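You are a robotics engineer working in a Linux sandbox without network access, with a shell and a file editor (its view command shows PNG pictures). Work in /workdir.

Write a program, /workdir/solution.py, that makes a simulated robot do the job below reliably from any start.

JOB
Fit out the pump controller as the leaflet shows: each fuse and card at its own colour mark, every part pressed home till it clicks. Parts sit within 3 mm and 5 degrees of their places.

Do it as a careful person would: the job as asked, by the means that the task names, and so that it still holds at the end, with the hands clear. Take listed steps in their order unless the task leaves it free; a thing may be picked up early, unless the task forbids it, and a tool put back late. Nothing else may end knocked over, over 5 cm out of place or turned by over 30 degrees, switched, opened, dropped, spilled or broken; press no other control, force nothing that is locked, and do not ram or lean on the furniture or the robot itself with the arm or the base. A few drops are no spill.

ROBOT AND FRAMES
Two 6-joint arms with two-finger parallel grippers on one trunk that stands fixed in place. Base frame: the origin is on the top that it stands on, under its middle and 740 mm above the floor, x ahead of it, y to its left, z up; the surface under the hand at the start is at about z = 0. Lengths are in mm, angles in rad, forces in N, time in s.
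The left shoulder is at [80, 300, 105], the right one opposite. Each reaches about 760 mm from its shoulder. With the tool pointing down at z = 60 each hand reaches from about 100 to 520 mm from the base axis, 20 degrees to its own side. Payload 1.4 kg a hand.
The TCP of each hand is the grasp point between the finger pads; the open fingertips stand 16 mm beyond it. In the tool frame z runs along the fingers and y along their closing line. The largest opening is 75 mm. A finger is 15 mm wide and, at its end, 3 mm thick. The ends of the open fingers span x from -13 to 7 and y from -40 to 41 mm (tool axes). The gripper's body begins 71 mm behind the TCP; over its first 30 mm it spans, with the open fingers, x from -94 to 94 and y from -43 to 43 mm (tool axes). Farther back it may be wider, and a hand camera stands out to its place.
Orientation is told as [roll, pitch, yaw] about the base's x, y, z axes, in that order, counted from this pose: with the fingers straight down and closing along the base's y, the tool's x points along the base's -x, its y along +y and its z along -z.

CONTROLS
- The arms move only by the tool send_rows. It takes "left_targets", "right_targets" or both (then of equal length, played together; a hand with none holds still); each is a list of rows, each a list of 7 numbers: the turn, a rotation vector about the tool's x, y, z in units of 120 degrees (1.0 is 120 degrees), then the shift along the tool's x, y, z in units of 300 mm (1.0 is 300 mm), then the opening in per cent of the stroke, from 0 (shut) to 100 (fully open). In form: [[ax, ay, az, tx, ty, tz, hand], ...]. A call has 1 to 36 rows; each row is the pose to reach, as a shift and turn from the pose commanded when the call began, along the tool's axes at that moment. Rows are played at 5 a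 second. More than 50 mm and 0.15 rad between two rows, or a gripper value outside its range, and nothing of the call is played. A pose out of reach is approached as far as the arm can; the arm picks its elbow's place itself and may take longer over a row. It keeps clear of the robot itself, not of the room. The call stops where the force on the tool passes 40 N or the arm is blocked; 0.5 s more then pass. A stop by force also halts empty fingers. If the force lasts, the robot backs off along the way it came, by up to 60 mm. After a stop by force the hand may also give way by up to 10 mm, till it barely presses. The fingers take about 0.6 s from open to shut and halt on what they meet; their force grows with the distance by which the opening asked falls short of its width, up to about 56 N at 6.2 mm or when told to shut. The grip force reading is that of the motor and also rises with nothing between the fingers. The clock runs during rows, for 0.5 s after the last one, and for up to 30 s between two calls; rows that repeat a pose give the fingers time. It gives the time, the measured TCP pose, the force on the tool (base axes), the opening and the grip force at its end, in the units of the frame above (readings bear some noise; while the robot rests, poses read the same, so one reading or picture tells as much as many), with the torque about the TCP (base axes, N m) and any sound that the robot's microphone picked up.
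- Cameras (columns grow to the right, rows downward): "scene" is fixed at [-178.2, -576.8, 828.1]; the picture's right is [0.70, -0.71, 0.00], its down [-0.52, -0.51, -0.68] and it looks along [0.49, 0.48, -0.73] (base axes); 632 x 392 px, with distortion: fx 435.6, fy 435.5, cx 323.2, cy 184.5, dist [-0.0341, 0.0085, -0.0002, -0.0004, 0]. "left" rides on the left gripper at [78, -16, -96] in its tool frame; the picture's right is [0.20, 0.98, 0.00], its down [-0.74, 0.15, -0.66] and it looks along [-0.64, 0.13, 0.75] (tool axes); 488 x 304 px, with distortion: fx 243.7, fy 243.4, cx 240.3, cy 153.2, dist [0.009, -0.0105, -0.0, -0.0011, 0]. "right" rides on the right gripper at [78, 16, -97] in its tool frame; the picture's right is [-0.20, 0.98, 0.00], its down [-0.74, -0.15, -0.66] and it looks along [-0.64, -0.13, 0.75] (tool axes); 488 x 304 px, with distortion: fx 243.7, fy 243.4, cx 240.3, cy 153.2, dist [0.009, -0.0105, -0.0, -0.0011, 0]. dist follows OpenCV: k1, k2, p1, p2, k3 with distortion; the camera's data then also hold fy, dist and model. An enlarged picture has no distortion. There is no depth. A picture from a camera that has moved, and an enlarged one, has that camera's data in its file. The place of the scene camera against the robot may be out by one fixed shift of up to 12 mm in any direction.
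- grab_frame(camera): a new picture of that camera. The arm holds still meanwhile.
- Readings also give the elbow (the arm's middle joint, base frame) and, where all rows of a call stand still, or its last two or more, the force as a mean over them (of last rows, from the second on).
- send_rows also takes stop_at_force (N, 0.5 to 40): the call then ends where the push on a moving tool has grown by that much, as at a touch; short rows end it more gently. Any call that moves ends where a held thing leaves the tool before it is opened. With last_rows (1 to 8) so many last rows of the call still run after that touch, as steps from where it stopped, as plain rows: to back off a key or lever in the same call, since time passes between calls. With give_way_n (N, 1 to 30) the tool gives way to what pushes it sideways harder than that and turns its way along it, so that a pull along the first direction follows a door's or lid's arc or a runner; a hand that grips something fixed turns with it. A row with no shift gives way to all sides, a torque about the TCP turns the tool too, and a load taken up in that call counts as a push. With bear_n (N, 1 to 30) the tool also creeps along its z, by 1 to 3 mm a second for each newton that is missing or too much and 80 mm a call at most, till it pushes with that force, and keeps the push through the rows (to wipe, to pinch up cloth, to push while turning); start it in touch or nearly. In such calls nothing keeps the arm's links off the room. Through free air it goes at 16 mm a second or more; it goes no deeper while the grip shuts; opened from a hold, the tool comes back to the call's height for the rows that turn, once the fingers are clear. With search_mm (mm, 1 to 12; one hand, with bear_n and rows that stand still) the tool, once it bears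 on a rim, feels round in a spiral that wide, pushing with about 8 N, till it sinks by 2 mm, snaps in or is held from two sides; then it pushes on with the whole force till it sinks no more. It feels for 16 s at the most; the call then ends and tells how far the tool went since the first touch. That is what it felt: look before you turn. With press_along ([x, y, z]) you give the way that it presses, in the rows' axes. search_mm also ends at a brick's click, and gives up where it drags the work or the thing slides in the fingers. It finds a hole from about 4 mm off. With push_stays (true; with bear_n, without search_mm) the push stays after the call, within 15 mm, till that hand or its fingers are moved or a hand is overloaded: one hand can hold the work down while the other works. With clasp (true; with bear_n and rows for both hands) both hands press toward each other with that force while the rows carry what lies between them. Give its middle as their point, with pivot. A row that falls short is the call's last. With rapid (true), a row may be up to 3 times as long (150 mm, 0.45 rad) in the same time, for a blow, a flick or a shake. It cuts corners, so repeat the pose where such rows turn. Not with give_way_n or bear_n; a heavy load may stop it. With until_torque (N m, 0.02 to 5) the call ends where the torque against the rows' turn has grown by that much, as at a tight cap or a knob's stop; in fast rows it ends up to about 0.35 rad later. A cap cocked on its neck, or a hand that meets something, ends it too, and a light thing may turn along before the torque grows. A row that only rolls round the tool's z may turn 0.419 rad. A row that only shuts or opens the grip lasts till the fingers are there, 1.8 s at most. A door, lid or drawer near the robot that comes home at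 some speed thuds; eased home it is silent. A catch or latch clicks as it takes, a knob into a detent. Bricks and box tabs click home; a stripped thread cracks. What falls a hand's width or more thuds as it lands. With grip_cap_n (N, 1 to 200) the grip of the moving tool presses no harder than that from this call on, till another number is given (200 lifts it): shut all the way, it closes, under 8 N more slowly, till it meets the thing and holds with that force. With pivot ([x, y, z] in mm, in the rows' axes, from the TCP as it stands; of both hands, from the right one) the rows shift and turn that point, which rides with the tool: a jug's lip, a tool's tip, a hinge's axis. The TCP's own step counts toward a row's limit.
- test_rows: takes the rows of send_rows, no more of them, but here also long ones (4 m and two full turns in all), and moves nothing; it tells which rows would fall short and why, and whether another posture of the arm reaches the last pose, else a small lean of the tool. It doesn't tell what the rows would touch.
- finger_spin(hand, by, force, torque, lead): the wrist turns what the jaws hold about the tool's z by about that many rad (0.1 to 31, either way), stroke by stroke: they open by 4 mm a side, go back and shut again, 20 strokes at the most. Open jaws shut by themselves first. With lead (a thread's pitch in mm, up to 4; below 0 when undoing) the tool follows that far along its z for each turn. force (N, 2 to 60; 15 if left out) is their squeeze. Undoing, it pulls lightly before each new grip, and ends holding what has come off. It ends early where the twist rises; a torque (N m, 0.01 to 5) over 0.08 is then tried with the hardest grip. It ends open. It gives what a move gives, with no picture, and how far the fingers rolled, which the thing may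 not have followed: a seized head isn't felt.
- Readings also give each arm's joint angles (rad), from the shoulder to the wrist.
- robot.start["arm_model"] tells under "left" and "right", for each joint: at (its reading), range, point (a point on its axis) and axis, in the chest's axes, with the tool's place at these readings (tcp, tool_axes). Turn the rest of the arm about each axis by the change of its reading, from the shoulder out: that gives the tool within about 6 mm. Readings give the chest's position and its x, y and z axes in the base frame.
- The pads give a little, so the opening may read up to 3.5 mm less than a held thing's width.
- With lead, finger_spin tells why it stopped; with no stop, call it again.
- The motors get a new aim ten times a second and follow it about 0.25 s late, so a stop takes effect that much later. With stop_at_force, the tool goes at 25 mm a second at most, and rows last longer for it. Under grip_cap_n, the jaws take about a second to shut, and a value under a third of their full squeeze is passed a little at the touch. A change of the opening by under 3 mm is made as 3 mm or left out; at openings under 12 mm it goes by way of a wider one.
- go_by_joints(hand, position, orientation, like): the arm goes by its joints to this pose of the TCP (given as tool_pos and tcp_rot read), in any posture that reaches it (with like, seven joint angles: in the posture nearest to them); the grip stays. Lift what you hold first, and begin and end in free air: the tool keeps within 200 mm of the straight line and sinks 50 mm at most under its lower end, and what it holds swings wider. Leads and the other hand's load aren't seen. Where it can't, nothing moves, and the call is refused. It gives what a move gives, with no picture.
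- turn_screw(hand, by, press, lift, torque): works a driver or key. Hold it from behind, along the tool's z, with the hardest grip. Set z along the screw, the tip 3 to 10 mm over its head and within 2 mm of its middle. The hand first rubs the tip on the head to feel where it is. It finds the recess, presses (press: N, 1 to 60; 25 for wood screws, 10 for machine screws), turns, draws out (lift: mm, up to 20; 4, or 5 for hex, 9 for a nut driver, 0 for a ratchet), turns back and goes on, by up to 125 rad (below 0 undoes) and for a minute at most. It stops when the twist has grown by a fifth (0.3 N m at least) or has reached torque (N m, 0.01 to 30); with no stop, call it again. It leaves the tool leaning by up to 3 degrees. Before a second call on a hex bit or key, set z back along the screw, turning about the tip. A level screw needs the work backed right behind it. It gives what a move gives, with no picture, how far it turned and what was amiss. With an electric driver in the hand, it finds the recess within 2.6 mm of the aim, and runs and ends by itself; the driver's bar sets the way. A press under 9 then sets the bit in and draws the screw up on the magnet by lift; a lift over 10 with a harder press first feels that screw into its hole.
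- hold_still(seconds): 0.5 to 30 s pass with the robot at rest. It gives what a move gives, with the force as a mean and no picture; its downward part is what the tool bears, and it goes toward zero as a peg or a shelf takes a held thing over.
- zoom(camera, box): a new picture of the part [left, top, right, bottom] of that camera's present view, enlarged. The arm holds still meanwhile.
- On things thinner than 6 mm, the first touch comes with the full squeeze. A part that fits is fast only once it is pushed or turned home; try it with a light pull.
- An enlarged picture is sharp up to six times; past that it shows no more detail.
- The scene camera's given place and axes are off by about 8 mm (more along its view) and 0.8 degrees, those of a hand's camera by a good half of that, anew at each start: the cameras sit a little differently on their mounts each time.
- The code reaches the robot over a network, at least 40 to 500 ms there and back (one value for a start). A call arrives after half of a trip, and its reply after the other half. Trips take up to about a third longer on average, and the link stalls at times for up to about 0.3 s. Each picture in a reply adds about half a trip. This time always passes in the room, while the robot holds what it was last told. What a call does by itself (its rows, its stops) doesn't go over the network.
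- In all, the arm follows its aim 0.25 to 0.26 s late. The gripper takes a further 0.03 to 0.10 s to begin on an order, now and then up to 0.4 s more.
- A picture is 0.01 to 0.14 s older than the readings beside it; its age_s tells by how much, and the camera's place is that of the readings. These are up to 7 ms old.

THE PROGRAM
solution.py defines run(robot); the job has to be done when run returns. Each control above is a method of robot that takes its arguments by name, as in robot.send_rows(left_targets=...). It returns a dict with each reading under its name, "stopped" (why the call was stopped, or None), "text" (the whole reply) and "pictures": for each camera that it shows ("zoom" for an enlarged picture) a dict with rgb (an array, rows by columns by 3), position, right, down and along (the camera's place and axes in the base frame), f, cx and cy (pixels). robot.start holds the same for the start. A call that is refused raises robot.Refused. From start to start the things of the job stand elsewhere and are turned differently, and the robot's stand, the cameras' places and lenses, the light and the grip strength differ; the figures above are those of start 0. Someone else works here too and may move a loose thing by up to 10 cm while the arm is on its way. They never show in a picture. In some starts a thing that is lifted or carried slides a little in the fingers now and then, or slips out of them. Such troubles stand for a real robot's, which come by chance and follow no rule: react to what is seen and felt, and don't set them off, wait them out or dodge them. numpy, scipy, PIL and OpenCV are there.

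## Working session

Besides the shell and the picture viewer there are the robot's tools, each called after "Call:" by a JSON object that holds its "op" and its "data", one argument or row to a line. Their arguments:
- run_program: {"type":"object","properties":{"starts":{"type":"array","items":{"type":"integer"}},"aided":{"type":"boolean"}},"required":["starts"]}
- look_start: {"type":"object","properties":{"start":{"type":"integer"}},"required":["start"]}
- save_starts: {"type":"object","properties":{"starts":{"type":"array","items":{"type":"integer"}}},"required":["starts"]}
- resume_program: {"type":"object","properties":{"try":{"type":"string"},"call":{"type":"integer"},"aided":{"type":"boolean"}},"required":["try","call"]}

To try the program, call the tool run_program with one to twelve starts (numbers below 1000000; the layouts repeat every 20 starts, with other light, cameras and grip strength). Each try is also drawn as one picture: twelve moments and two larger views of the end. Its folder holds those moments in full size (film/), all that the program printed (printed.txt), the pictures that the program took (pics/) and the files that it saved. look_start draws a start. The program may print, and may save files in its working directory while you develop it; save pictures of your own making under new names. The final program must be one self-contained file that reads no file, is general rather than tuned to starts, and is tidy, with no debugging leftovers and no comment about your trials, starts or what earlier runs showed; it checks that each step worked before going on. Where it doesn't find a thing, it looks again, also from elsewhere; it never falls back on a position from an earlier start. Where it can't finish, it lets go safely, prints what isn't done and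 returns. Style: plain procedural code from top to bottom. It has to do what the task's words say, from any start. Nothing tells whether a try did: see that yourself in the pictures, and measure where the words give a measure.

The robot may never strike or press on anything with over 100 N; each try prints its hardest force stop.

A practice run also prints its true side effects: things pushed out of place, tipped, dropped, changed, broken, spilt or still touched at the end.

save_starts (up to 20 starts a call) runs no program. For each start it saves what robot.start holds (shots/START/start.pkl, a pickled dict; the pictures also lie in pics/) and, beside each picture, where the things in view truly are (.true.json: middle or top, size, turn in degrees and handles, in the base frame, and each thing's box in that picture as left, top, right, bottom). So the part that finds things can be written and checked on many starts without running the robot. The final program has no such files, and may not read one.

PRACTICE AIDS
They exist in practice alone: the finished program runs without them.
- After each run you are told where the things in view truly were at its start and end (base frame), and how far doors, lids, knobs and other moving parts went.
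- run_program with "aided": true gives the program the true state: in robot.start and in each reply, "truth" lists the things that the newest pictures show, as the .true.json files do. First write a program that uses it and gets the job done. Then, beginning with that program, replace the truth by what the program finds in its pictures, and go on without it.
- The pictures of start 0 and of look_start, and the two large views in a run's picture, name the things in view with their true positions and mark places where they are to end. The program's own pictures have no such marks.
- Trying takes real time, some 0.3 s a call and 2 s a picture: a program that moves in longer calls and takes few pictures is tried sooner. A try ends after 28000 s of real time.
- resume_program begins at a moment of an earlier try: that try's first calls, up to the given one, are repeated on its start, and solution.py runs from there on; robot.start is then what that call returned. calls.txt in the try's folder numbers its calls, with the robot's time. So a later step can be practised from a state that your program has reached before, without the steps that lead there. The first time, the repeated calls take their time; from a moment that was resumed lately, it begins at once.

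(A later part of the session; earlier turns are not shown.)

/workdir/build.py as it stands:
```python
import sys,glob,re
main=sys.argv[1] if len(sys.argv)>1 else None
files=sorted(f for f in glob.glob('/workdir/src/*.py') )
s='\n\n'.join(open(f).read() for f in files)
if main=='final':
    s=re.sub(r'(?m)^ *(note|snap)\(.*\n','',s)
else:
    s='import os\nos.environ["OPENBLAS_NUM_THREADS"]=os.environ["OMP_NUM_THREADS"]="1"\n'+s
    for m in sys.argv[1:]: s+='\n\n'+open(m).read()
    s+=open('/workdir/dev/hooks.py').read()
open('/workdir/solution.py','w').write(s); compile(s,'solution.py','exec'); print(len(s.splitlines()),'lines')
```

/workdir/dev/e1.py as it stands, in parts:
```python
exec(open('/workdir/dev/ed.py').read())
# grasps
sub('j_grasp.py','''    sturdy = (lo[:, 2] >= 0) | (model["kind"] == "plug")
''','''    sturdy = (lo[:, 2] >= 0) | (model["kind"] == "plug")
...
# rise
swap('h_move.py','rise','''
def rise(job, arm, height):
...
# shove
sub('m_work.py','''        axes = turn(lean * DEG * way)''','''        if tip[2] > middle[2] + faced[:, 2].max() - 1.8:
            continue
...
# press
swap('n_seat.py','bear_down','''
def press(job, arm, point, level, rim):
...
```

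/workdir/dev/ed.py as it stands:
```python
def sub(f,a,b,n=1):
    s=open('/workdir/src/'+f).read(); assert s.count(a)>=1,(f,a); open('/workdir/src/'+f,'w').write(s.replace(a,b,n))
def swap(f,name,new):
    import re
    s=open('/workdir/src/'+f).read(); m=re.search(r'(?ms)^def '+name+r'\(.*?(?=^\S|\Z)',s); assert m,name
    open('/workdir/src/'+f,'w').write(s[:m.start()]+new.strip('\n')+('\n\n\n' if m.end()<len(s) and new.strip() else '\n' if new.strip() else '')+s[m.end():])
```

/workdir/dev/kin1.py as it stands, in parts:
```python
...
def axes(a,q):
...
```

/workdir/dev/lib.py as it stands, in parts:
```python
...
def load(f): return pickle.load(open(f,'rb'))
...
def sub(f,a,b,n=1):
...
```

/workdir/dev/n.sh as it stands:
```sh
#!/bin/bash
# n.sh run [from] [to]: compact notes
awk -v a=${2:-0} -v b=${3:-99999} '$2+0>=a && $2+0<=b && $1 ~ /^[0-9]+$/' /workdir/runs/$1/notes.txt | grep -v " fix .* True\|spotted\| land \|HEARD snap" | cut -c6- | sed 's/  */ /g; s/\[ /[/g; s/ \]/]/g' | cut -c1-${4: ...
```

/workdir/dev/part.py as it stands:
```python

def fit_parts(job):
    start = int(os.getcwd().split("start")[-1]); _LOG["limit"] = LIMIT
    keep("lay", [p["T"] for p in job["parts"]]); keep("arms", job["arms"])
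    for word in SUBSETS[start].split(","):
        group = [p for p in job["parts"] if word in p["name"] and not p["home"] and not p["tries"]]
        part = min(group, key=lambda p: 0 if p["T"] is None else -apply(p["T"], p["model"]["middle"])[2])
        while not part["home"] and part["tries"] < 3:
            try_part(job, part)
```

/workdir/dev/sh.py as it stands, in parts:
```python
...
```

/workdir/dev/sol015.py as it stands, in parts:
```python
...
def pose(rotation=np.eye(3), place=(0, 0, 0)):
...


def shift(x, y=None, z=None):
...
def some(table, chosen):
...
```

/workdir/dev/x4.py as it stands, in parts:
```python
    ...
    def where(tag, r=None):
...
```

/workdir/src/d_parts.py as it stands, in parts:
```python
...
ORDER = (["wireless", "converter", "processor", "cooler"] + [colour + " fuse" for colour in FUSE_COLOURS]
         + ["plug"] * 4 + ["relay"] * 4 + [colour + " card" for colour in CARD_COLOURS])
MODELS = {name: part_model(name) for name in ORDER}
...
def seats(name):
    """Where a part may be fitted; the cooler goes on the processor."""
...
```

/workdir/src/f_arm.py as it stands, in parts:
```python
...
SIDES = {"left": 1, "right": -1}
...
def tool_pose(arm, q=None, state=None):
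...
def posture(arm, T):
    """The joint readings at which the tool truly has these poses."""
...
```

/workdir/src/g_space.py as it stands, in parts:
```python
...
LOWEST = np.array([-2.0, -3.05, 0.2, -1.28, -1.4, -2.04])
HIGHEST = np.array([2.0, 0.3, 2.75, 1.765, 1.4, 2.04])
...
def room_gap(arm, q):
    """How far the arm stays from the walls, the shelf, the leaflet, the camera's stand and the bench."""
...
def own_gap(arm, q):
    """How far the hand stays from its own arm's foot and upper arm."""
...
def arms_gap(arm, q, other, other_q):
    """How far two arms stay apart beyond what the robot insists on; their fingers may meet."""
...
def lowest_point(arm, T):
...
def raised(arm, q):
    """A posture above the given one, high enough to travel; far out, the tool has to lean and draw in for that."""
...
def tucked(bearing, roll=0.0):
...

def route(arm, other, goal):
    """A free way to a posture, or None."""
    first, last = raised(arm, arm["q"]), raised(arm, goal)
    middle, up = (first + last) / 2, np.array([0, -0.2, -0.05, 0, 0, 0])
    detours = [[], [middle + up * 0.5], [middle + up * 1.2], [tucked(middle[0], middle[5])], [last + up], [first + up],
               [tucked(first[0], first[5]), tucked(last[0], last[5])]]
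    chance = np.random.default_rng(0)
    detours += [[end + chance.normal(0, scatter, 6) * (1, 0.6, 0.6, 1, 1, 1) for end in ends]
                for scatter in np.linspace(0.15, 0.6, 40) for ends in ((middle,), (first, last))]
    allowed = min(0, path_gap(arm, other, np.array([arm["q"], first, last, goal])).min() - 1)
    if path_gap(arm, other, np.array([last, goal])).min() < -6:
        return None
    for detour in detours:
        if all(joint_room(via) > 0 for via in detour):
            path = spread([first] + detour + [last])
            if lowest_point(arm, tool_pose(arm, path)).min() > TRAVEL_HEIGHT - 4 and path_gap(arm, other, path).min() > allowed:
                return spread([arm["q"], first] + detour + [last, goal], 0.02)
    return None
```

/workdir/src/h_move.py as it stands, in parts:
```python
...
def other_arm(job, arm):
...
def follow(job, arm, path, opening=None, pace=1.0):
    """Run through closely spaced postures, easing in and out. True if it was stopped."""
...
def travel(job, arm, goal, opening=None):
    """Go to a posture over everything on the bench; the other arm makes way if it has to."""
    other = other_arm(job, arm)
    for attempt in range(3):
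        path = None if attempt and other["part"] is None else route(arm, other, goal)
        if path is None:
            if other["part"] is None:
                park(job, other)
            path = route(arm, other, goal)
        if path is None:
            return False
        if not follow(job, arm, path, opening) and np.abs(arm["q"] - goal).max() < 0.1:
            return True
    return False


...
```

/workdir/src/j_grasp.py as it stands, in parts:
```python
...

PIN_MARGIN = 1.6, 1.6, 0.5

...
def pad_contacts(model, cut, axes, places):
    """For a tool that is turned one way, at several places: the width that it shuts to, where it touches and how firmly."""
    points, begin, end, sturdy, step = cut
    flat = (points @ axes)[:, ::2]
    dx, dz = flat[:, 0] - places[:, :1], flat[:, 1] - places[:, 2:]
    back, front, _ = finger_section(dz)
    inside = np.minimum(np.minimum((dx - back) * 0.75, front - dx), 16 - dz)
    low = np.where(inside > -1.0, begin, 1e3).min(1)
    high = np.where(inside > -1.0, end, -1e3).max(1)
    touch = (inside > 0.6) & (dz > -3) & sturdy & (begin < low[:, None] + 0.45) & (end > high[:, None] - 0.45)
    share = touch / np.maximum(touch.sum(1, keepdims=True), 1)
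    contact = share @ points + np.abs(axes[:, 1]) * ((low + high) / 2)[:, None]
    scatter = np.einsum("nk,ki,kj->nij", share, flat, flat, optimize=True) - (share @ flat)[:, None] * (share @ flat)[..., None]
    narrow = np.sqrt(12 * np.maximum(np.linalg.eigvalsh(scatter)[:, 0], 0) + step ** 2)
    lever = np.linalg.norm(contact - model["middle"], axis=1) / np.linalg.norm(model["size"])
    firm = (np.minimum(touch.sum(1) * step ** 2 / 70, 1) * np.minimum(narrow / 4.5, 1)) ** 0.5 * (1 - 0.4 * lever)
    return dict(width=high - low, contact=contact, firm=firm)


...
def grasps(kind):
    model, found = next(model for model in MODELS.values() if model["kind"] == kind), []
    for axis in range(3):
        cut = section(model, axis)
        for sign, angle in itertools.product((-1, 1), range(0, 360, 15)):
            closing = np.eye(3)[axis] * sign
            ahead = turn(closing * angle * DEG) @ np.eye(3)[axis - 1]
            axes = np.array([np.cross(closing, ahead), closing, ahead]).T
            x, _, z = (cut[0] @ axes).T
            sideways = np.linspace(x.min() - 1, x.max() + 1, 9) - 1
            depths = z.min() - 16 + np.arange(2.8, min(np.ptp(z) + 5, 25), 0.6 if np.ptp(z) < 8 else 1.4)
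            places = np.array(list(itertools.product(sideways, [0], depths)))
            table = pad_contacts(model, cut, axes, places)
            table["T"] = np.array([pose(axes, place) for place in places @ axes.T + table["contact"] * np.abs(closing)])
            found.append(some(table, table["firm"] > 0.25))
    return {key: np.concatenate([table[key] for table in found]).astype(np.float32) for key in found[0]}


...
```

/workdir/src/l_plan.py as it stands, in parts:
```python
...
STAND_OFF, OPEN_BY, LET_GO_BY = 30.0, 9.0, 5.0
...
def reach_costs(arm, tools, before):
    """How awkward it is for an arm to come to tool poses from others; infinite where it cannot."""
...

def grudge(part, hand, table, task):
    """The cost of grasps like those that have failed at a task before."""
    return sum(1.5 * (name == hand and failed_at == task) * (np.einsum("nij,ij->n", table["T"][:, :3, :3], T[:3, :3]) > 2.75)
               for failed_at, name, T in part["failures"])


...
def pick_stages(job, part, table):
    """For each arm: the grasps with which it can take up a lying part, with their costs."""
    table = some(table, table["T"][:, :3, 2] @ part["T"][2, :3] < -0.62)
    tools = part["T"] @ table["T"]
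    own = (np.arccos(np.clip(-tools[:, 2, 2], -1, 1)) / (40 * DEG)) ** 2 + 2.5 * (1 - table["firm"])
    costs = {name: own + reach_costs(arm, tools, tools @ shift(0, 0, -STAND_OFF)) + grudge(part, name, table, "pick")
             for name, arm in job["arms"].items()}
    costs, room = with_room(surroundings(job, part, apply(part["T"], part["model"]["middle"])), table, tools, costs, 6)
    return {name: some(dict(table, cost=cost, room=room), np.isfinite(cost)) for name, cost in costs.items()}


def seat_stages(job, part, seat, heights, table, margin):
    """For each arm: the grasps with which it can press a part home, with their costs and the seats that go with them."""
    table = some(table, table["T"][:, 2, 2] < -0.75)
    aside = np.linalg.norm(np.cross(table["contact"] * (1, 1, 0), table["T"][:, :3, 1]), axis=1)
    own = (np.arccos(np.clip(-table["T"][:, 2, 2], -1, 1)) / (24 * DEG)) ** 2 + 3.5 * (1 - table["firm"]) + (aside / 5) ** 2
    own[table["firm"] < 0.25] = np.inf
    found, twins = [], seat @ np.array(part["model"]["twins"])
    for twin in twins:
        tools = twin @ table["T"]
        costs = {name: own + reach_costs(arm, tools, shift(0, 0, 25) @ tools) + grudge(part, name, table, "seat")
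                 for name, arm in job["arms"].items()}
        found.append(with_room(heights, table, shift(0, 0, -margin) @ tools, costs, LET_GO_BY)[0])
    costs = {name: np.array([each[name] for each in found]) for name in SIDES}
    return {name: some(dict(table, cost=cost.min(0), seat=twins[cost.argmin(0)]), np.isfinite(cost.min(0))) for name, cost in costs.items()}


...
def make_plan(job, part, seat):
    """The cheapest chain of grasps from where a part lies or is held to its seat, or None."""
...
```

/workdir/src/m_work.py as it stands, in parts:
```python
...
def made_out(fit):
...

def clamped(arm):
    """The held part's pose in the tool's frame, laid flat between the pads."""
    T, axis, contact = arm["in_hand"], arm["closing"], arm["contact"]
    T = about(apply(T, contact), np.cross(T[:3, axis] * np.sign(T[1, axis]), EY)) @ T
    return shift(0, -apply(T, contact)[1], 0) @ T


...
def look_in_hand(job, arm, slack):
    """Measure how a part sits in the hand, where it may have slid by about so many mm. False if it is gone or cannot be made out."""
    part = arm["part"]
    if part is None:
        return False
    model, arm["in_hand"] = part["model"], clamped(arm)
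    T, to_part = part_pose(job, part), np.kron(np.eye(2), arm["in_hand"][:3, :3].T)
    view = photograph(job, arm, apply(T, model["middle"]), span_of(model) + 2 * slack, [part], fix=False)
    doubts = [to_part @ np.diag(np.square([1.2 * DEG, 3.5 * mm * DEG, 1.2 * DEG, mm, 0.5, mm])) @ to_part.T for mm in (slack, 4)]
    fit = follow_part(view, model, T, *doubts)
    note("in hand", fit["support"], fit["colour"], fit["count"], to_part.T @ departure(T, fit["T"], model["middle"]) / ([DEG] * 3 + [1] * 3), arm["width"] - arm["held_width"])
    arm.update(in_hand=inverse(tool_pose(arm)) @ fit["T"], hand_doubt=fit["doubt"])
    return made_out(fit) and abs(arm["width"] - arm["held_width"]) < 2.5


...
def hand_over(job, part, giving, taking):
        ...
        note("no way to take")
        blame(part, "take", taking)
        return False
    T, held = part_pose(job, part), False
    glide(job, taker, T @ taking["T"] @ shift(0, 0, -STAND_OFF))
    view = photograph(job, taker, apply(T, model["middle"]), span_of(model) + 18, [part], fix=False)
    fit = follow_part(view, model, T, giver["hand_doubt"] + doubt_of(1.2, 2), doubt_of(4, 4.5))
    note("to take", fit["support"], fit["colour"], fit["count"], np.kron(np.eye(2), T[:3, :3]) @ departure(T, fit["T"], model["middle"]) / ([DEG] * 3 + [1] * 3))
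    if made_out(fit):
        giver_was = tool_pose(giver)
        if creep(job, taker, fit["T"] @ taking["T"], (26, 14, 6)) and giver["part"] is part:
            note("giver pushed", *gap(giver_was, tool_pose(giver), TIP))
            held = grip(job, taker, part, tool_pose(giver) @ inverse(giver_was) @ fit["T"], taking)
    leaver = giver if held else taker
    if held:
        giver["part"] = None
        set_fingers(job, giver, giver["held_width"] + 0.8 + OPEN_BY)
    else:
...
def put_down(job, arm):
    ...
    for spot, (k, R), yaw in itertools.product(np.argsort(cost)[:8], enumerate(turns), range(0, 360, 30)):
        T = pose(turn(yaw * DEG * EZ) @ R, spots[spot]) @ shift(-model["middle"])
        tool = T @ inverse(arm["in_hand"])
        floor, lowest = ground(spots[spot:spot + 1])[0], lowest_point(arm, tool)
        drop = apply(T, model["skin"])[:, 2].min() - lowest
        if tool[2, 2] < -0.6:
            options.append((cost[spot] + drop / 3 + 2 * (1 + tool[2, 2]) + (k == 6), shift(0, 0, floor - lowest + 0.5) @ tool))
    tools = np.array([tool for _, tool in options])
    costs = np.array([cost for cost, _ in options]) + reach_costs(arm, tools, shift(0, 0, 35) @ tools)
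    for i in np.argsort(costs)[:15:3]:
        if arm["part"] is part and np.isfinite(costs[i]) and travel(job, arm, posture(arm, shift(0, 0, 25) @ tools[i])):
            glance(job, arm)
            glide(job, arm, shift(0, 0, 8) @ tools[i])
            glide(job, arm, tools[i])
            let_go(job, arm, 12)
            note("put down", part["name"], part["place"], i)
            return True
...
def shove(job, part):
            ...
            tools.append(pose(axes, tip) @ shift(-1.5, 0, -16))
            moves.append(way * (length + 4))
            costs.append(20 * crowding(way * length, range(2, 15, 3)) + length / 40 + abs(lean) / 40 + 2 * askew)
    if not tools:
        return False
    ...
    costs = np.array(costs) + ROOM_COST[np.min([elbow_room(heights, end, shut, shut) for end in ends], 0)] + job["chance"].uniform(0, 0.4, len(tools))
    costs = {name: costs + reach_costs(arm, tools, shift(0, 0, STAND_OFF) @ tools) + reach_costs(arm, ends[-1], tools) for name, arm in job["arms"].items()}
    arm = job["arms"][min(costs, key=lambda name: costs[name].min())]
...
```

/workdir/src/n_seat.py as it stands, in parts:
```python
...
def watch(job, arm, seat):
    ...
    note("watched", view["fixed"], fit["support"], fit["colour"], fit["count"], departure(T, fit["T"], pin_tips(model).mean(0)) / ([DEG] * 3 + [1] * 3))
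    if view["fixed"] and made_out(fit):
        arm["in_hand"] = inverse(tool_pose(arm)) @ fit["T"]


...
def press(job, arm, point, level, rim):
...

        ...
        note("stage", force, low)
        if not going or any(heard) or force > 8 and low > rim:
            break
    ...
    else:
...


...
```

```bash
cd /workdir; grep -h -B12 "put down" runs/018_start4{3,7,8,9}/notes.txt runs/022_start64/notes.txt | grep -v "fix \|study" | cut -c6-170 | sed 's/  */ /g' | grep "plan\|put down\|in hand\|^--" | head -60
```

```text
 751.6 p142 plan yellow fuse 8.08 ('right', 'y', 0.32, 1.8) ('left', 'y', 0.31, 3.7)
 767.0 p144 in hand 0.47 2.34 197 [ 0.34 1.74 -0.28 -0.31 -0.02 -0.43] 0.00
 767.0 p144 plan yellow fuse 6.11 ('right', 'y', 0.32, 0.0) ('left', 'y', 0.31, 3.7)
 771.9 p145 in hand 0.58 -1.87 205 [ 0.41 0.67 -0.29 1.22 0.12 -1.63] 0.00
 771.9 p146 in hand 0.58 -1.88 197 [ 0.42 0.21 -0.31 0.32 0.16 -0.42] 0.00
 784.8 p147 put down yellow fuse [-164.02 25.14 5.62] 7
1213.1 p215 in hand 0.57 2.80 133 [ 0.08 -3.95 0.05 -0.61 0.1 -1.18] 0.00
1213.1 p215 plan plug 3.38 ('right', 'y', 0.9, 0.0) ('left', 'x', 0.89, 0.3) ('right', 'y', 0.91, 0.4)
1218.1 p216 in hand 0.61 2.85 105 [ 0.01 -4.59 0.02 0.18 0.14 -0.59] 0.00
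1241.2 p218 in hand 0.56 1.63 12 [-0.02 0.42 0.01 0.31 -0.04 0.25] 0.00
1241.2 p218 plan plug 1.96 ('left', 'x', 0.89, 0.0) ('right', 'y', 0.91, 0.4)
1246.0 p219 in hand 0.71 0.00 6 [ 0. -0.08 -0.01 -0.05 -0.02 0.05] 0.00
1246.0 p220 in hand 0.69 0.00 6 [ 0. -0.07 -0.01 -0.05 -0.02 0.05] 0.00
1258.5 p221 put down plug [-164.54 55.12 15.89] 31
 919.1 p199 in hand 0.65 0.05 77 [ 0.41 1.53 -0.16 0.37 -0.02 -0.95] 0.00
 955.6 p203 put down green fuse [-165.68 84.98 9.82] 5
1133.3 p242 in hand 0.62 0.21 68 [ 0.05 1.42 0.04 0.35 0.08 -0.65] 0.00
1174.5 p246 put down green fuse [-164.76 85.6 10.26] 5
1435.3 p299 in hand 0.60 2.96 165 [-0.02 -2.1 0.27 -0.05 0.01 0.87] 0.00
1435.3 p299 plan plug 3.21 ('right', 'y', 0.91, 0.0) ('left', 'x', 0.89, 0.3) ('right', 'y', 0.92, 0.4)
1440.5 p300 in hand 0.59 2.96 173 [-0.08 3.85 0.29 0.27 -0.01 -0.33] 0.00
1457.6 p302 in hand 0.61 2.14 7 [-0. 0.81 0. -0.67 -0. -0.43] 0.00
1469.7 p303 put down plug [-164.43 84.48 16.38] 31
1474.7 p306 plan plug 3.48 ('left', 'y', 0.37, 1.8) ('right', 'x', 0.92, 0.4)
1489.0 p308 in hand 0.56 2.93 102 [-0.09 -0.99 0.07 -1.26 0.03 -0.17] 0.00
1489.0 p308 plan plug 1.58 ('left', 'y', 0.28, 0.0) ('right', 'x', 0.92, 0.4)
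1492.2 p309 in hand 0.58 -1.25 106 [-0.07 -1.15 0.1 -1.53 -0. 1.79] 0.00
1492.2 p310 in hand 0.57 -1.24 105 [-0.08 -0.34 0.11 -0.45 -0. 0.58] 0.00
1502.2 p311 put down plug [-164.35 25.02 8.47] 124
2316.5 p451 plan yellow card 3.21 ('left', 'y', 0.91, 1.2) ('right', 'x', 0.91, 0.8)
2334.3 p453 in hand 0.54 1.35 508 [-0.29 -0.01 -0. 0.39 -0.06 0.53] 0.00
2334.3 p453 plan yellow card 2.03 ('left', 'y', 0.89, 0.0) ('right', 'x', 0.91, 0.8)
2339.8 p454 in hand 0.62 -1.37 407 [-0.36 -0.34 -0.14 -0.16 -0.11 0.32] 0.00
2339.8 p455 in hand 0.62 -1.42 406 [-0.34 -0.01 -0.15 -0.02 -0.11 0.03] 0.00
2350.6 p456 put down yellow card [-165.05 84.88 6.12] 27
 802.5 p168 put down green fuse [-165.07 55.75 10.19] 11
1328.0 p256 plan plug 9.11 ('right', 'z', 0.75, 4.7) ('left', 'y', 0.93, 1.8)
1344.1 p258 in hand 0.58 2.97 95 [ 0.12 0.04 -0.1 0.33 -0.03 -0.41] 0.00
1344.1 p258 plan plug 4.50 ('right', 'z', 0.91, 0.0) ('left', 'y', 0.93, 1.8)
1348.7 p259 in hand 0.74 -2.06 98 [ 0.1 0.15 -0.2 -0. -0.01 0.03] 0.00
1348.7 p260 in hand 0.74 -2.09 95 [ 0.08 0. -0.2 0. 0.01 0.01] 0.00
1359.3 p261 put down plug [-165.05 24.26 6.68] 8
1382.5 p265 in hand 0.60 2.90 167 [ 0.15 -1.44 -0.21 -0.33 -0.1 -0.68] 0.00
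1382.5 p265 plan plug 3.29 ('right', 'y', 0.89, 0.0) ('left', 'x', 0.89, 0.3) ('right', 'x', 0.94, 0.4)
1387.0 p266 in hand 0.51 2.55 171 [ 0.07 0.9 -0.34 0.02 -0.14 -0.1 ] 0.00
1405.3 p268 in hand 0.72 1.73 5 [ 0. -0.55 -0. -0.29 0. -0.1 ] 0.00
1416.6 p269 put down plug [136.14 235.95 24.52] 20
2214.5 p416 plan red card 2.47 ('left', 'y', 0.89, 0.0) ('right', 'x', 0.91, 0.9)
2218.7 p417 in hand 0.70 2.75 409 [ 0.05 0.06 -0.68 0.05 0.17 -0.09] 0.00
2218.7 p418 in hand 0.69 2.76 403 [ 0.04 0.02 -0.67 0.04 0.19 0. ] 0.00
2218.7 p418 plan red card 2.88 ('left', 'y', 0.89, 0.0) ('right', 'x', 0.9, 0.2) ('left', 'y', 0.93, 0.5)
2228.1 p419 in hand 0.60 0.55 377 [ 0.04 0.15 -0.66 -0.35 0.29 0.33] 0.00
2254.7 p421 in hand 0.29 -0.37 75 [ 1.08 -6.98 0.04 1.05 0.33 2.85] 0.00
2272.3 p422 put down red card [ -45.12 -455.74 32.76] 1
1457.6 p249 in hand 0.55 2.85 142 [ 0.01 0.12 0.02 0.86 -0.01 -0.62] 0.00
1457.6 p249 plan plug 3.18 ('right', 'y', 0.68, 0.0) ('left', 'x', 0.84, 0.4) ('right', 'y', 0.91, 0.4)
1461.5 p250 in hand 0.59 2.88 145 [-0.14 -0.02 -0.03 0.06 0.01 -0.17] 0.00
1481.2 p252 in hand 0.48 1.14 14 [-0. 0.19 0. 0.03 -0. 0.09] 0.00
1481.2 p252 plan plug 1.70 ('left', 'x', 0.87, 0.0) ('right', 'x', 0.92, 0.4)
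1487.1 p253 in hand 0.70 0.00 7 [ 0. 0.87 -0. 0.09 -0. 0.11] 0.00
```

```bash
cd /workdir; python dev/sh.py 018_start43:145,218,219 018_start47:302,309,454 018_start48:259,268 018_start49:253; sed -n '/^def track/,/^def [a-z_]*(/p' src/e_find.py src/c_vision.py | head -60; grep -n "^def " src/c_vision.py src/e_find.py | cut -d: -f3- | cut -c5-90 | tr '\n' ' '
```

```text
def track(view, model, T, doubt):
    """A part's pose in a picture, given its last known pose and the doubt in that (a covariance in the part's axes)."""
    model = dict(model, riders=view["riders"])
    shots, prior, middle, fits = shots_of([view], model, T), np.linalg.inv(doubt), model["middle"], []
    sight = middle - apply(inverse(T), view["camera"][:3, 3])
    reaches = [int(2 + view["f"] / np.linalg.norm(sight) * reach) for reach in (0.6, 0.5, 0.4, 0.3, 0.2, 0.2)]
    for guess in scan(shots[0], model, T, doubt, 3) + [T]:
        fit = fit_edges(shots, model, guess, prior * 2, reaches, middle, T, reaches[1])
        fits.append(dict(fit, **appraise(shots, model, fit["T"])))
    fit = max(fits, key=lambda each: each["score"])
    flaws = np.linalg.inv(information(20 / np.linalg.norm(model["size"]), 0.12))
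    flaws[3:, 3:] += np.outer(sight, sight) * (0.22 / np.linalg.norm(model["size"])) ** 2
    trust = np.linalg.inv(4 * np.eye(6) + fit["info"] @ flaws)
    doubt = np.linalg.inv(prior + trust @ fit["info"])
    step = doubt @ trust @ (fit["info"] + 2 * prior) @ departure(T, fit["T"], middle)
    return dict(fit, seen=fit["T"], T=nudge(T, step, middle), doubt=doubt)
# ---------------------------------------------------------------- drawing the models into a view

CORNERS = np.array(list(itertools.product((0, 1), repeat=3)))
EDGES = np.array([(a, b) for a in range(8) for b in range(a) if np.abs(CORNERS[a] - CORNERS[b]).sum() == 1])


def solid(rows):
solid(rows): project(view, points): cast(view, scene, pixels): shaded(view, hit): outline(view, scene, index, spacing): sample(image, pixels): match_edges(view, line, reach): edge_rows(view, T, line, pivot): nudge(T, step, pivot): departure(anchor, T, pivot): robust_step(rows, offsets, weights, reach, prior, drift): staged(model, T, others): fit_edges(shots, model, T, prior, reaches, pivot, anchor=None, spacing=7): pixel_grid(view, step): tones(colours): best_turn(view, scene, spread): tone_model(colour): likelihood(tone, colour): odds(tone, known, colour): placed(things, camera): background(view, things, fingers=()): sphere(count): facing(direction): pooled(image, factor): templates(name): evidence(view, colours): rough_poses(view, name, place, count): information(angle, distance): shots_of(views, model, T): appraise(shots, model, T): ground(points): lowered(model, T, eye): refine(views, model, T, reaches=(0.8, 0.5, 0.3)): plausibility(model, T): ranked(model, fits): identify(views, name, place, count=6): weigh(views, name, place, known): edge_maps(view, blur): scan(shot, model, anchor, doubt, count): track(view, model, T, doubt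): 
```

View /workdir/v/s.png

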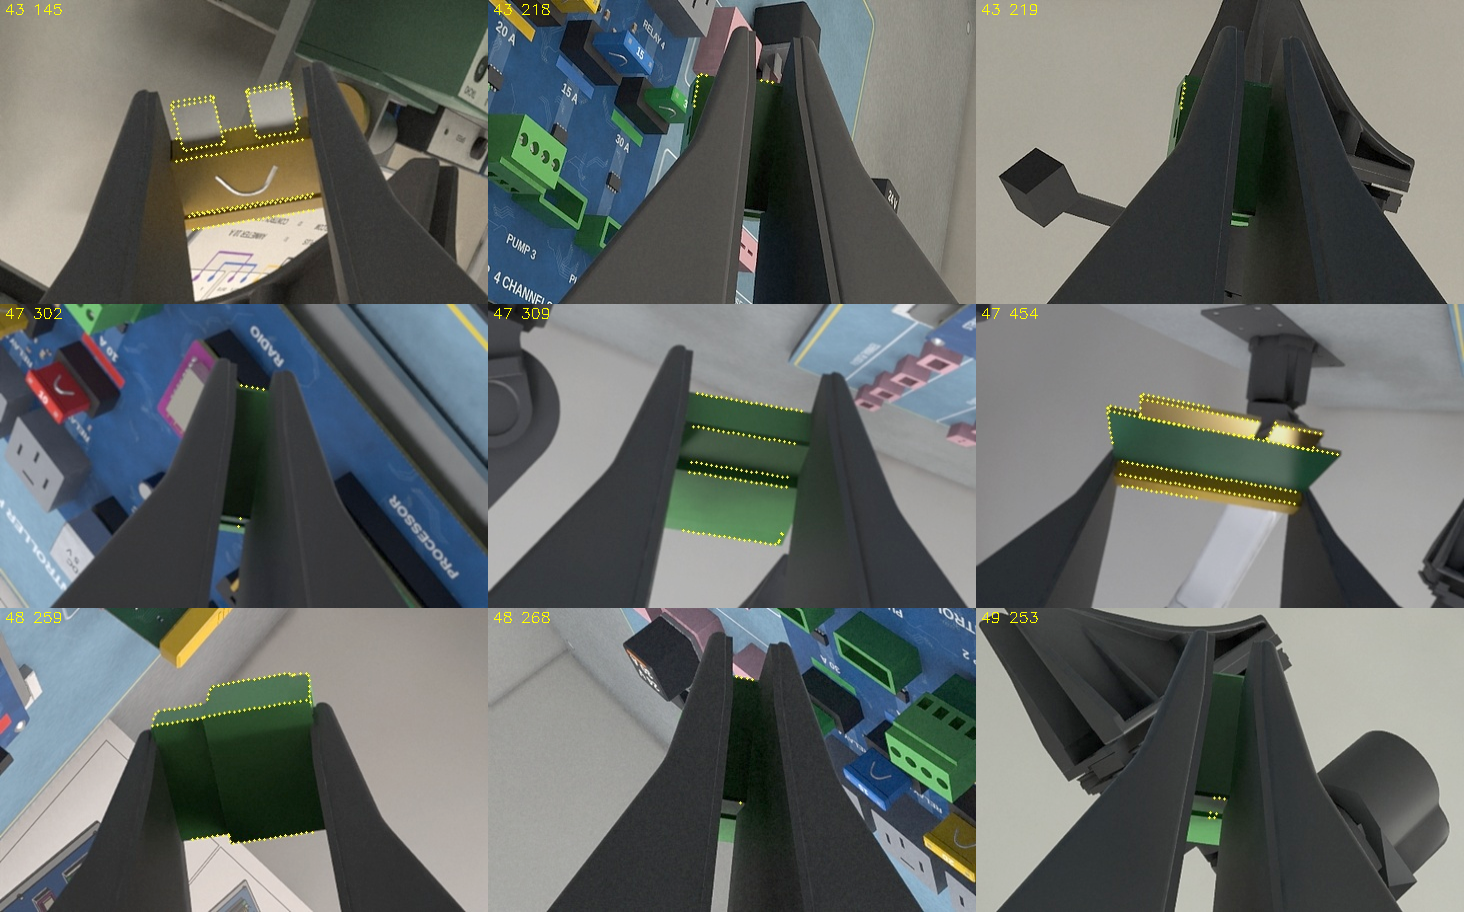

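```bash
cd /workdir; grep -h " to take " runs/018*/notes.txt runs/022*/notes.txt | awk '{s=$6;c=$7;n=$8; ok=(n>10 && (s>0.42&&c>-1.2 || s>0.22&&c>0.2)); t++; if(!ok) printf "%s/%s/%s ",s,c,n} END{print t}'; dev/n.sh 018_start47 880 960 130 | grep -v "fix\|study" | head -20; grep -B3 "no way" runs/018*/notes.txt | grep "plan\|no way\|WARN" | sed 's/runs.018_start//; s/.notes.txt//; s/  */ /g' | cut -c1-130
```

```text
0.54/-1.63/428 0.72/-1.24/86 0.66/-1.32/68 0.74/-1.38/87 0.64/-1.21/40 0.54/-1.39/67 0.71/-1.38/90 0.34/0.00/107 0.75/-1.28/274 0.62/-1.48/73 0.42/-1.46/57 0.40/0.16/245 0.75/-2.04/283 276
 898.0 p190 PUSH green fuse 4 False [0.57 0.8 0.03 1.29 1.88 4.62] [-0.42 -0.58]
 899.0 p190 eased 8.49 False
 900.2 p191 in hand 0.64 0.13 77 [0.3 1.25 -0.12 0.42 0.02 -1.09] 0.00
 903.3 p193 watched True 0.58 -0.19 107 [0.75 -0.03 0.04 0.05 0.8 -0.49]
 917.0 p198 PUSH green fuse 5 False [2.99 -0.12 0.02 1.58 1.08 2.88] [0.49 0.03]
 917.9 p198 eased 8.17 False
 919.1 p199 in hand 0.65 0.05 77 [0.41 1.53 -0.16 0.37 -0.02 -0.95] 0.00
 922.1 p201 watched True 0.57 -0.36 107 [0.79 0.07 -0.06 -0.01 0.99 -0.47]
 942.6 p202 PUSH green fuse 6 False [0.65 -0.71 1.17 0.84 2.05 4.13] [0.08 0.67]
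 943.6 p202 eased 8.70 False
 955.6 p203 put down green fuse [-165.68 84.98 9.82] 5
 955.6 p203 RESULT green fuse False
 955.6 p203 TRY green fuse 3
40- 177 342.7 p62 plan wireless 7.92 ('right', 'x', 0.38, 2.9) ('left', 'y', 0.38, 1.5) ('right', 'x', 0.72, 1.1)
40: 178 347.7 p62 no way to pick
40- 308 576.0 p98 plan processor 4.62 ('left', 'y', 0.22, 0.0) ('right', 'z', 0.45, 1.4) ('left', 'x', 0.71, 1.2)
40: 310 583.5 p99 no way to take
40- 354 656.3 p109 plan processor 4.55 ('left', 'y', 0.07, 0.0) ('right', 'z', 0.5, 1.2) ('left', 'x', 0.71, 1.2)
40: 356 664.0 p110 no way to take
40-1249 2096.3 p390 plan plug 3.22 ('right', 'y', 0.91, 0.0) ('left', 'x', 0.84, 0.4) ('right', 'y', 0.91, 0.4)
40:1251 2100.9 p391 no way to take
42-1085 1961.8 p318 plan relay 2.13 ('left', 'x', 0.97, 0.0) ('right', 'y', 0.89, 1.1)
42:1087 1967.8 p319 no way to take
44-1116 2282.6 p411 plan plug 3.29 ('right', 'y', 0.91, 0.0) ('left', 'x', 0.87, 0.3) ('right', 'x', 0.94, 0.4)
44:1118 2289.4 p412 no way to take
45- 91 185.4 p43 plan wireless 7.91 ('right', 'x', 0.38, 2.9) ('left', 'y', 0.38, 1.5) ('right', 'x', 0.72, 1.2)
45: 92 191.2 p43 no way to pick
46- 235 452.7 p92 plan processor 2.20 ('left', 'x', 0.71, 1.1)
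46: 236 459.7 p92 no way to pick
47- 194 330.8 p81 plan cooler 5.19 ('right', 'x', 0.54, 2.5) ('left', 'y', 0.98, 0.1) ('right', 'x', 0.96, 0.5)
47: 195 336.4 p81 no way to pick
47- 200 343.6 p84 plan cooler 6.70 ('right', 'x', 0.54, 4.0) ('left', 'y', 0.98, 0.1) ('right', 'x', 0.96, 0.5)
47: 201 349.4 p84 no way to pick
48- 91 186.6 p43 plan wireless 8.61 ('right', 'y', 0.28, 2.8) ('left', 'x', 0.38, 1.6) ('right', 'y', 0.43, 2.1)
48: 92 192.1 p43 no way to pick
48- 96 198.0 p45 plan wireless 9.77 ('left', 'x', 0.3, 3.9) ('right', 'z', 0.32, 1.7) ('left', 'x', 0.65, 1.7)
48: 97 203.5 p45 no way to pick
48- 101 211.1 p47 plan wireless 10.08 ('right', 'y', 0.28, 4.3) ('left', 'x', 0.38, 1.6) ('right', 'y', 0.43, 2.1)
48: 102 216.4 p47 no way to pick
48- 334 588.3 p121 plan green fuse 4.71 ('right', 'y', 0.38, 0.0) ('left', 'x', 0.84, 2.2)
48: 336 592.6 p122 no way to take
48-1290 2214.5 p416 plan red card 2.47 ('left', 'y', 0.89, 0.0) ('right', 'x', 0.91, 0.9)
48:1292 2218.7 p417 no way to take
49- 433 820.1 p138 plan cooler 2.43 ('right', 'y', 0.94, 0.9)
49: 434 825.8 p138 no way to pick
49- 438 832.1 p140 plan cooler 2.88 ('right', 'x', 0.73, 1.4)
49: 439 836.7 p140 no way to pick
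49- 443 841.6 p142 plan cooler 3.93 ('right', 'y', 0.94, 0.9)
49: 444 846.2 p142 no way to pick
49- 448 851.2 p144 plan cooler 4.37 ('right', 'x', 0.73, 1.4)
49: 449 855.9 p144 no way to pick
```

```bash
cd /workdir; cat > dev/e2.py <<'E'
exec(open('/workdir/dev/ed.py').read())
sub('n_seat.py','force > 8 and low > rim','force > 15 and low > rim')
sub('j_grasp.py','PIN_MARGIN = 1.6, 1.6, 0.5','PIN_MARGIN, LEDGE_MARGIN = (1.2, 1.2, 0), 1.6')
sub('j_grasp.py','inside > -1.0','inside > -LEDGE_MARGIN',2)
sub('j_grasp.py','''            depths = z.min() - 16 + np.arange(2.8, min(np.ptp(z) + 5, 25), 0.6 if np.ptp(z) < 8 else 1.4)
            places = np.array(list(itertools.product(sideways, [0], depths)))
            table = pad_contacts(model, cut, axes, places)
            table["T"] = np.array([pose(axes, place) for place in places @ axes.T + table["contact"] * np.abs(closing)])
            found.append(some(table, table["firm"] > 0.25))
''','''            depths = z.min() - 16 + np.arange(2.4, min(np.ptp(z) + 5, 25), 0.5)
            places = np.array(list(itertools.product(sideways, [0], depths)))
            table = pad_contacts(model, cut, axes, places)
            table["T"] = np.array([pose(axes, place) for place in places @ axes.T + table["contact"] * np.abs(closing)])
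            deepest = (np.abs(np.roll(table["width"], -1) - table["width"]) > 0.9) | (np.roll(table["firm"], -1) < 0.1)
            found.append(some(table, (table["firm"] > 0.25) & (deepest | (np.arange(len(places)) % len(depths) % (1 if np.ptp(z) < 8 else 3) == 0))))
''')
sub('g_space.py','''def route(''','''def parking_places(arm):
    places = np.array([tucked(bearing * SIDES[arm["name"]]) for bearing in (0.3, 0, -0.3, 0.7, -0.7, 1.1)])
    return places[room_gap(arm, places) > 6]


def route(''')
swap('h_move.py','park','''
def park(job, arm, wanted=None):
    """Tuck an arm in, clear of a posture that the other arm wants to take."""
    other = other_arm(job, arm)
    for goal in parking_places(arm):
        if wanted is not None and arms_gap(other, np.array([wanted, raised(other, wanted)]), arm, goal).min() < 9:
            continue
        if np.abs(goal - arm["q"]).max() < 0.05:
            return True
        path = route(arm, other, goal)
        if path is not None:
            return not follow(job, arm, path)
    return False
''')
sub('h_move.py','''                park(job, other)
''','''                park(job, other, goal) or park(job, other)
''')
sub('l_plan.py','''def grudge(''','''def solo_costs(job, arm, tools, before):
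    """The same for an arm that works alone, while the other one is tucked in as well as it can be."""
    cost, other = reach_costs(arm, tools, before), other_arm(job, arm)
    near = np.isfinite(cost) & (np.linalg.norm(tools[:, :2, 3] - other["base"][:2, 3], axis=1) < 260)
    if near.any():
        q = posture(arm, np.array([tools[near], shift(0, 0, 50) @ tools[near]]))
        apart = np.max([arms_gap(arm, q, other, place).min(0) for place in parking_places(other)], 0)
        cost[near] += np.where(apart > 12, 2 * np.exp(-np.abs(apart - 12) / 15), np.inf)
    return cost


def grudge(''')
sub('l_plan.py','own + reach_costs(arm, tools, tools @ shift(0, 0, -STAND_OFF))','own + solo_costs(job, arm, tools, tools @ shift(0, 0, -STAND_OFF))')
sub('l_plan.py','''        costs = {name: own + reach_costs(arm, tools, shift(0, 0, 25) @ tools) + grudge(part, name, table, "seat")
''','''        costs = {name: own + far[name] + solo_costs(job, arm, tools, shift(0, 0, 25) @ tools) + grudge(part, name, table, "seat")
''')
sub('l_plan.py','''    found, twins = [], seat''','''    far = {name: (max(np.linalg.norm((seat - arm["base"])[:2, 3]) - 440, 0) / 55) ** 2 for name, arm in job["arms"].items()}
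    found, twins = [], seat''')
sub('m_work.py','''costs + reach_costs(arm, tools, shift(0, 0, STAND_OFF) @ tools) + reach_costs(arm, ends[-1], tools) for''','''costs + solo_costs(job, arm, tools, shift(0, 0, STAND_OFF) @ tools) + reach_costs(arm, ends[-1], tools) for''')
sub('m_work.py','''+ reach_costs(arm, tools, shift(0, 0, 35) @ tools)''','''+ solo_costs(job, arm, tools, shift(0, 0, 35) @ tools)''')
sub('m_work.py','''def clamped(''','''def outlined(fit):
    """For a part that is known to be in a hand, where the light may spoil its colours, a good outline will do."""
    return made_out(fit) or fit["count"] > 10 and fit["support"] > 0.48


def clamped(''')
sub('m_work.py','return made_out(fit) and abs(arm["width"]','return (outlined(fit) or fit["count"] <= 10) and abs(arm["width"]')
sub('m_work.py','''    if made_out(fit):
        giver_was''','''    if outlined(fit):
        giver_was''')
sub('n_seat.py','if view["fixed"] and made_out(fit):','if view["fixed"] and outlined(fit):')
E
python dev/e2.py; cd dev; cat > t1.py <<'E'
exec(open('lib.py').read())
for k in ('fuse','plug','relay','card','converter','wireless','processor','cooler'):
    t=time.time(); g=grasps(k); down=(g['T'][:,2,2]<-0.99)
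    ax=np.abs(g['T'][:,:3,1]).argmax(1)
    print(k,len(g['firm']),'%.1fs'%(time.time()-t),[(a,sorted({(round(float(w),1)) for w in g['width'][down&(ax==a)]}),round(float(g['firm'][down&(ax==a)].max()),2)) for a in (0,1) if (down&(ax==a)).any()],sorted({round(float(w),1) for w in g['width'][ax==2]}))
arms=load('/workdir/runs/022_start69/arms.pk')
for a in arms.values(): print(parking_places(a)[:,0])
E
python t1.py
```

```text
fuse 9498 0.7s [(0, [5.1], 0.97), (1, [19.0], 0.86)] []
plug 14746 1.5s [(0, [13.9], 0.99), (1, [20.3], 0.99)] [15.0, 22.9]
relay 8983 3.0s [(0, [25.3, 25.5], 0.97), (1, [25.3, 25.5], 0.97)] [25.9]
card 7534 1.3s [(0, [10.9], 0.91), (1, [63.6, 64.0], 0.95)] [8.9, 35.8]
converter 9958 2.4s [(0, [24.8], 0.98), (1, [31.8], 0.99)] [12.9]
wireless 6058 1.7s [(0, [19.8, 34.0], 0.71), (1, [25.0], 0.42)] [3.7]
processor 3560 1.7s [(0, [22.0, 34.0], 0.74), (1, [38.0, 56.0], 0.68)] [3.7, 6.2, 10.9]
cooler 11332 2.0s [(0, [21.9], 1.0), (1, [38.0], 1.0)] [14.8]
[ 0.3  0.  -0.3  0.7 -0.7  1.1]
[-0.3  0.   0.3 -0.7  0.7 -1.1]
```

```bash
cd /workdir/dev; cat > t2.py <<'E'
exec(open('lib.py').read())
note=lambda *a: None
for r in sys.argv[1:]:
    arms=load(f'/workdir/runs/{r}/arms.pk'); Ts=load(f'/workdir/runs/{r}/lay.pk')
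    job=dict(arms=arms,stand=arms['left']['stand'],chance=np.random.default_rng(1),parts=[dict(name=name, model=MODELS[name], T=T, place=None, home=False, tries=0, doubts=0, failures=[], leads=[], refuted=[]) for name,T in zip(ORDER,Ts)])
    out=[];t=time.time()
    for i,p in enumerate(job['parts']):
        if p['T'] is None: out.append(p['name'][:6]+':?'); continue
        S=seats(p['name']); seat=S[i%len(S)]
        plan=make_plan(job,p,seat)
        if not plan: out.append(p['name'][:6]+':NOPLAN'); continue
        a=plan[0]['arm']; o=other_arm(job,a); a['q']=parking_places(a)[0]
        goal=posture(a,p['T']@plan[0]['T']@shift(0,0,-STAND_OFF)); ok=False
        for pl in parking_places(o):
            o['q']=pl
            if arms_gap(a,np.array([goal,raised(a,goal)]),o,pl).min()>9: ok=route(a,o,goal) is not None; break
        out.append('%s:%s%s%.0f'%(p['name'][:4],''.join(s['arm']['name'][0] for s in plan),'' if ok else '!NOWAY',sum(s['cost'] for s in plan)))
        if not ok: print('   ',p['name'],goal,raised(a,goal),room_gap(a,np.array([goal,raised(a,goal)])),own_gap(a,np.array([goal,raised(a,goal)])),lowest_point(a,tool_pose(a,raised(a,goal))))
    print(r[-2:],'%.0fs'%(time.time()-t),' '.join(out))
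E
(python t2.py 022_start6{0,1,2,4} > /tmp/a.txt 2>&1 &  python t2.py 022_start6{5,6,8,9} > /tmp/b.txt 2>&1; wait); cat /tmp/a.txt /tmp/b.txt
```

```text
60 26s wire:l1 conv:l1 proc:lrl3 cool:l0 red :rl4 yell:rlr4 blue:rlr3 gree:rl10 plug:rl2 plug:rl5 plug:rl3 plug:rlr2 rela:rlr1 rela:rlr1 rela:rlr1 rela:r0 red :lr2 whit:lr1 yell:l0
    converter [ 0.42 -1.23  1.42  1.38 -0.07 -1.73] [ 0.42 -1.24  1.32  1.5  -0.07 -1.73] [ -7.28 -19.22] [214.21 209.98] 78.9999005681801
61 12s wire:l1 conv:l!NOWAY0 proc:l1 cool:l0 red fu:NOPLAN yell:rl7 blue:rl4 gree:rl5 plug:rl1 plug:rl1 plug:rlr2 plug:rlr3 rela:r1 rela:rl1 rela:rl1 rela:r0 red :lrl2 whit:lrl1 yell:lrl1
62 11s wire:l1 conv:l1 proc:l1 cool:l0 red :lrl7 yell:rl2 blue:rlr7 gree:rl2 plug:rl2 plug:rl1 plug:rl1 plug:rl1 rela:rl1 rela:rl1 rela:rl1 rela:lr1 red :l0 whit:lrl4 yell:l0
64 12s wire:r1 conv:r2 proc:r2 cool:r0 red :rlr4 yell:rlr4 blue:rlr8 green :NOPLAN plug:rlr2 plug:rlr2 plug:rlr2 plug:rlr1 rela:rlr1 rela:rlr1 rela:r0 rela:rlr1 red :r0 whit:lr2 yell:lr1
65 25s wire:lrl6 conv:l1 proc:l1 cool:l1 red fu:NOPLAN yell:rlr5 blue:rl4 gree:rlr6 plug:lr4 plug:rl1 plug:rlr2 plug:rlr1 rela:lr2 rela:r0 rela:rlr1 rela:rlr1 red :l0 whit:lr3 yell:l0
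    processor [ 0.59 -1.51  1.76  1.25  0.1  -1.89] [ 0.59 -1.53  1.67  1.36  0.1  -1.89] [ 7.46 -0.39] [166.83 170.24] 78.99983994979928
66 12s wire:l1 conv:lrl1 proc:l!NOWAY1 cool:lrl1 red :rl2 yell:rl4 blue:rlr6 green :NOPLAN plug:rl1 plug:rl2 plug:lr2 plug:rl2 rela:rl1 rela:rl1 rela:lr1 rela:rl2 red :l0 whit:lrl2 yell:l0
68 12s wire:lrl7 conv:l1 proc:l1 cool:l0 red :rl4 yell:rl7 blue:rlr4 gree:rl10 plug:rlr3 plug:rl2 plug:lr3 plug:rlr8 rela:rlr1 rela:rlr1 rela:r0 rela:lr1 red :lr2 whit:lr1 yell:l0
    processor [ 0.03 -1.37  1.61  1.45  0.31  1.85] [ 0.03 -1.39  1.49  1.59  0.31  1.85] [-11.28 -21.65] [183.61 180.95] 78.99994143595292
69 13s wire:l3 conv:lrl3 proc:l!NOWAY1 cool:lrl4 red :rl5 yell:r0 blue:rlr4 green :NOPLAN plug:rlr1 plug:rlr2 plug:rlr1 plug:rlr3 rela:rlr1 rela:rlr1 rela:rlr1 rela:r0 red :lr2 whit:lr1 yell:lr2
```

```bash
cd /workdir; cat > dev/e3.py <<'E'
exec(open('/workdir/dev/ed.py').read())
swap('l_plan.py','solo_costs','''
def solo_costs(job, arm, tools, before):
    """The same for an arm that comes down from travelling height, while the other one is tucked in as well as it can be."""
    cost, other = reach_costs(arm, tools, before), other_arm(job, arm)
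    ok = np.flatnonzero(np.isfinite(cost))
    q = np.clip(posture(arm, np.array([tools[ok], shift(0, 0, 65) @ tools[ok]])), LOWEST, HIGHEST)
    apart = room_gap(arm, q[1]) + 9
    near = np.linalg.norm(tools[ok, :2, 3] - other["base"][:2, 3], axis=1) < 260
    apart[near] = np.minimum(apart[near], np.max([arms_gap(arm, q[:, near], other, place).min(0) for place in parking_places(other)], 0))
    cost[ok] += np.where(apart > 12, np.exp(-np.abs(apart - 12) / 12), np.inf)
    return cost
''')
E
python dev/e3.py; cd dev; (python t2.py 022_start6{1,5} > /tmp/a.txt 2>&1 &  python t2.py 022_start6{6,9} > /tmp/b.txt 2>&1; wait); cat /tmp/a.txt /tmp/b.txt; cd ..; cat > dev/sub.py <<'E'
LIMIT = 640
SUBSETS = {80: "wireless,green fuse,converter,plug", 81: "red fuse,converter,yellow fuse,plug", 82: "processor,cooler,converter,wireless", 84: "green fuse,plug,wireless,converter",
           86: "green fuse,processor,cooler,converter", 88: "wireless,green fuse,plug,plug", 85: "wireless,red fuse,plug", 89: "processor,cooler,green fuse,wireless"}
E
sed -i 's/part\["tries"\] < 3/part["tries"] < 5/' dev/part.py; python build.py dev/part.py dev/sub.py
```

```text
61 27s wire:l1 conv:l1 proc:l1 cool:l0 red fu:NOPLAN yell:rl7 blue:rl4 gree:rl5 plug:rl1 plug:rl1 plug:lr3 plug:rlr4 rela:r1 rela:rl1 rela:rl1 rela:r0 red :lrl2 whit:lrl1 yell:lrl1
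65 13s wire:lrl6 conv:l1 proc:l1 cool:l1 red fu:NOPLAN yell:rlr5 blue:rl4 gree:rlr6 plug:lr3 plug:rl1 plug:rlr2 plug:rlr1 rela:lr2 rela:r0 rela:rlr1 rela:rlr1 red :l0 whit:lr3 yell:l0
66 26s wire:l1 conv:lrl1 proc:l2 cool:lrl1 red :rl2 yell:rl4 blue:rlr5 green :NOPLAN plug:rl2 plug:rl2 plug:lr1 plug:rl1 rela:rl1 rela:rl1 rela:lr2 rela:rl2 red :l0 whit:lrl2 yell:l0
69 15s wire:l3 conv:lrl3 proc:lrl4 cool:lrl4 red :rl5 yell:r0 blue:rlr4 green :NOPLAN plug:rlr1 plug:rlr1 plug:rlr1 plug:rlr3 rela:rlr1 rela:rlr1 rela:rlr1 rela:r0 red :lr2 whit:lr1 yell:lr2
2661 lines
```

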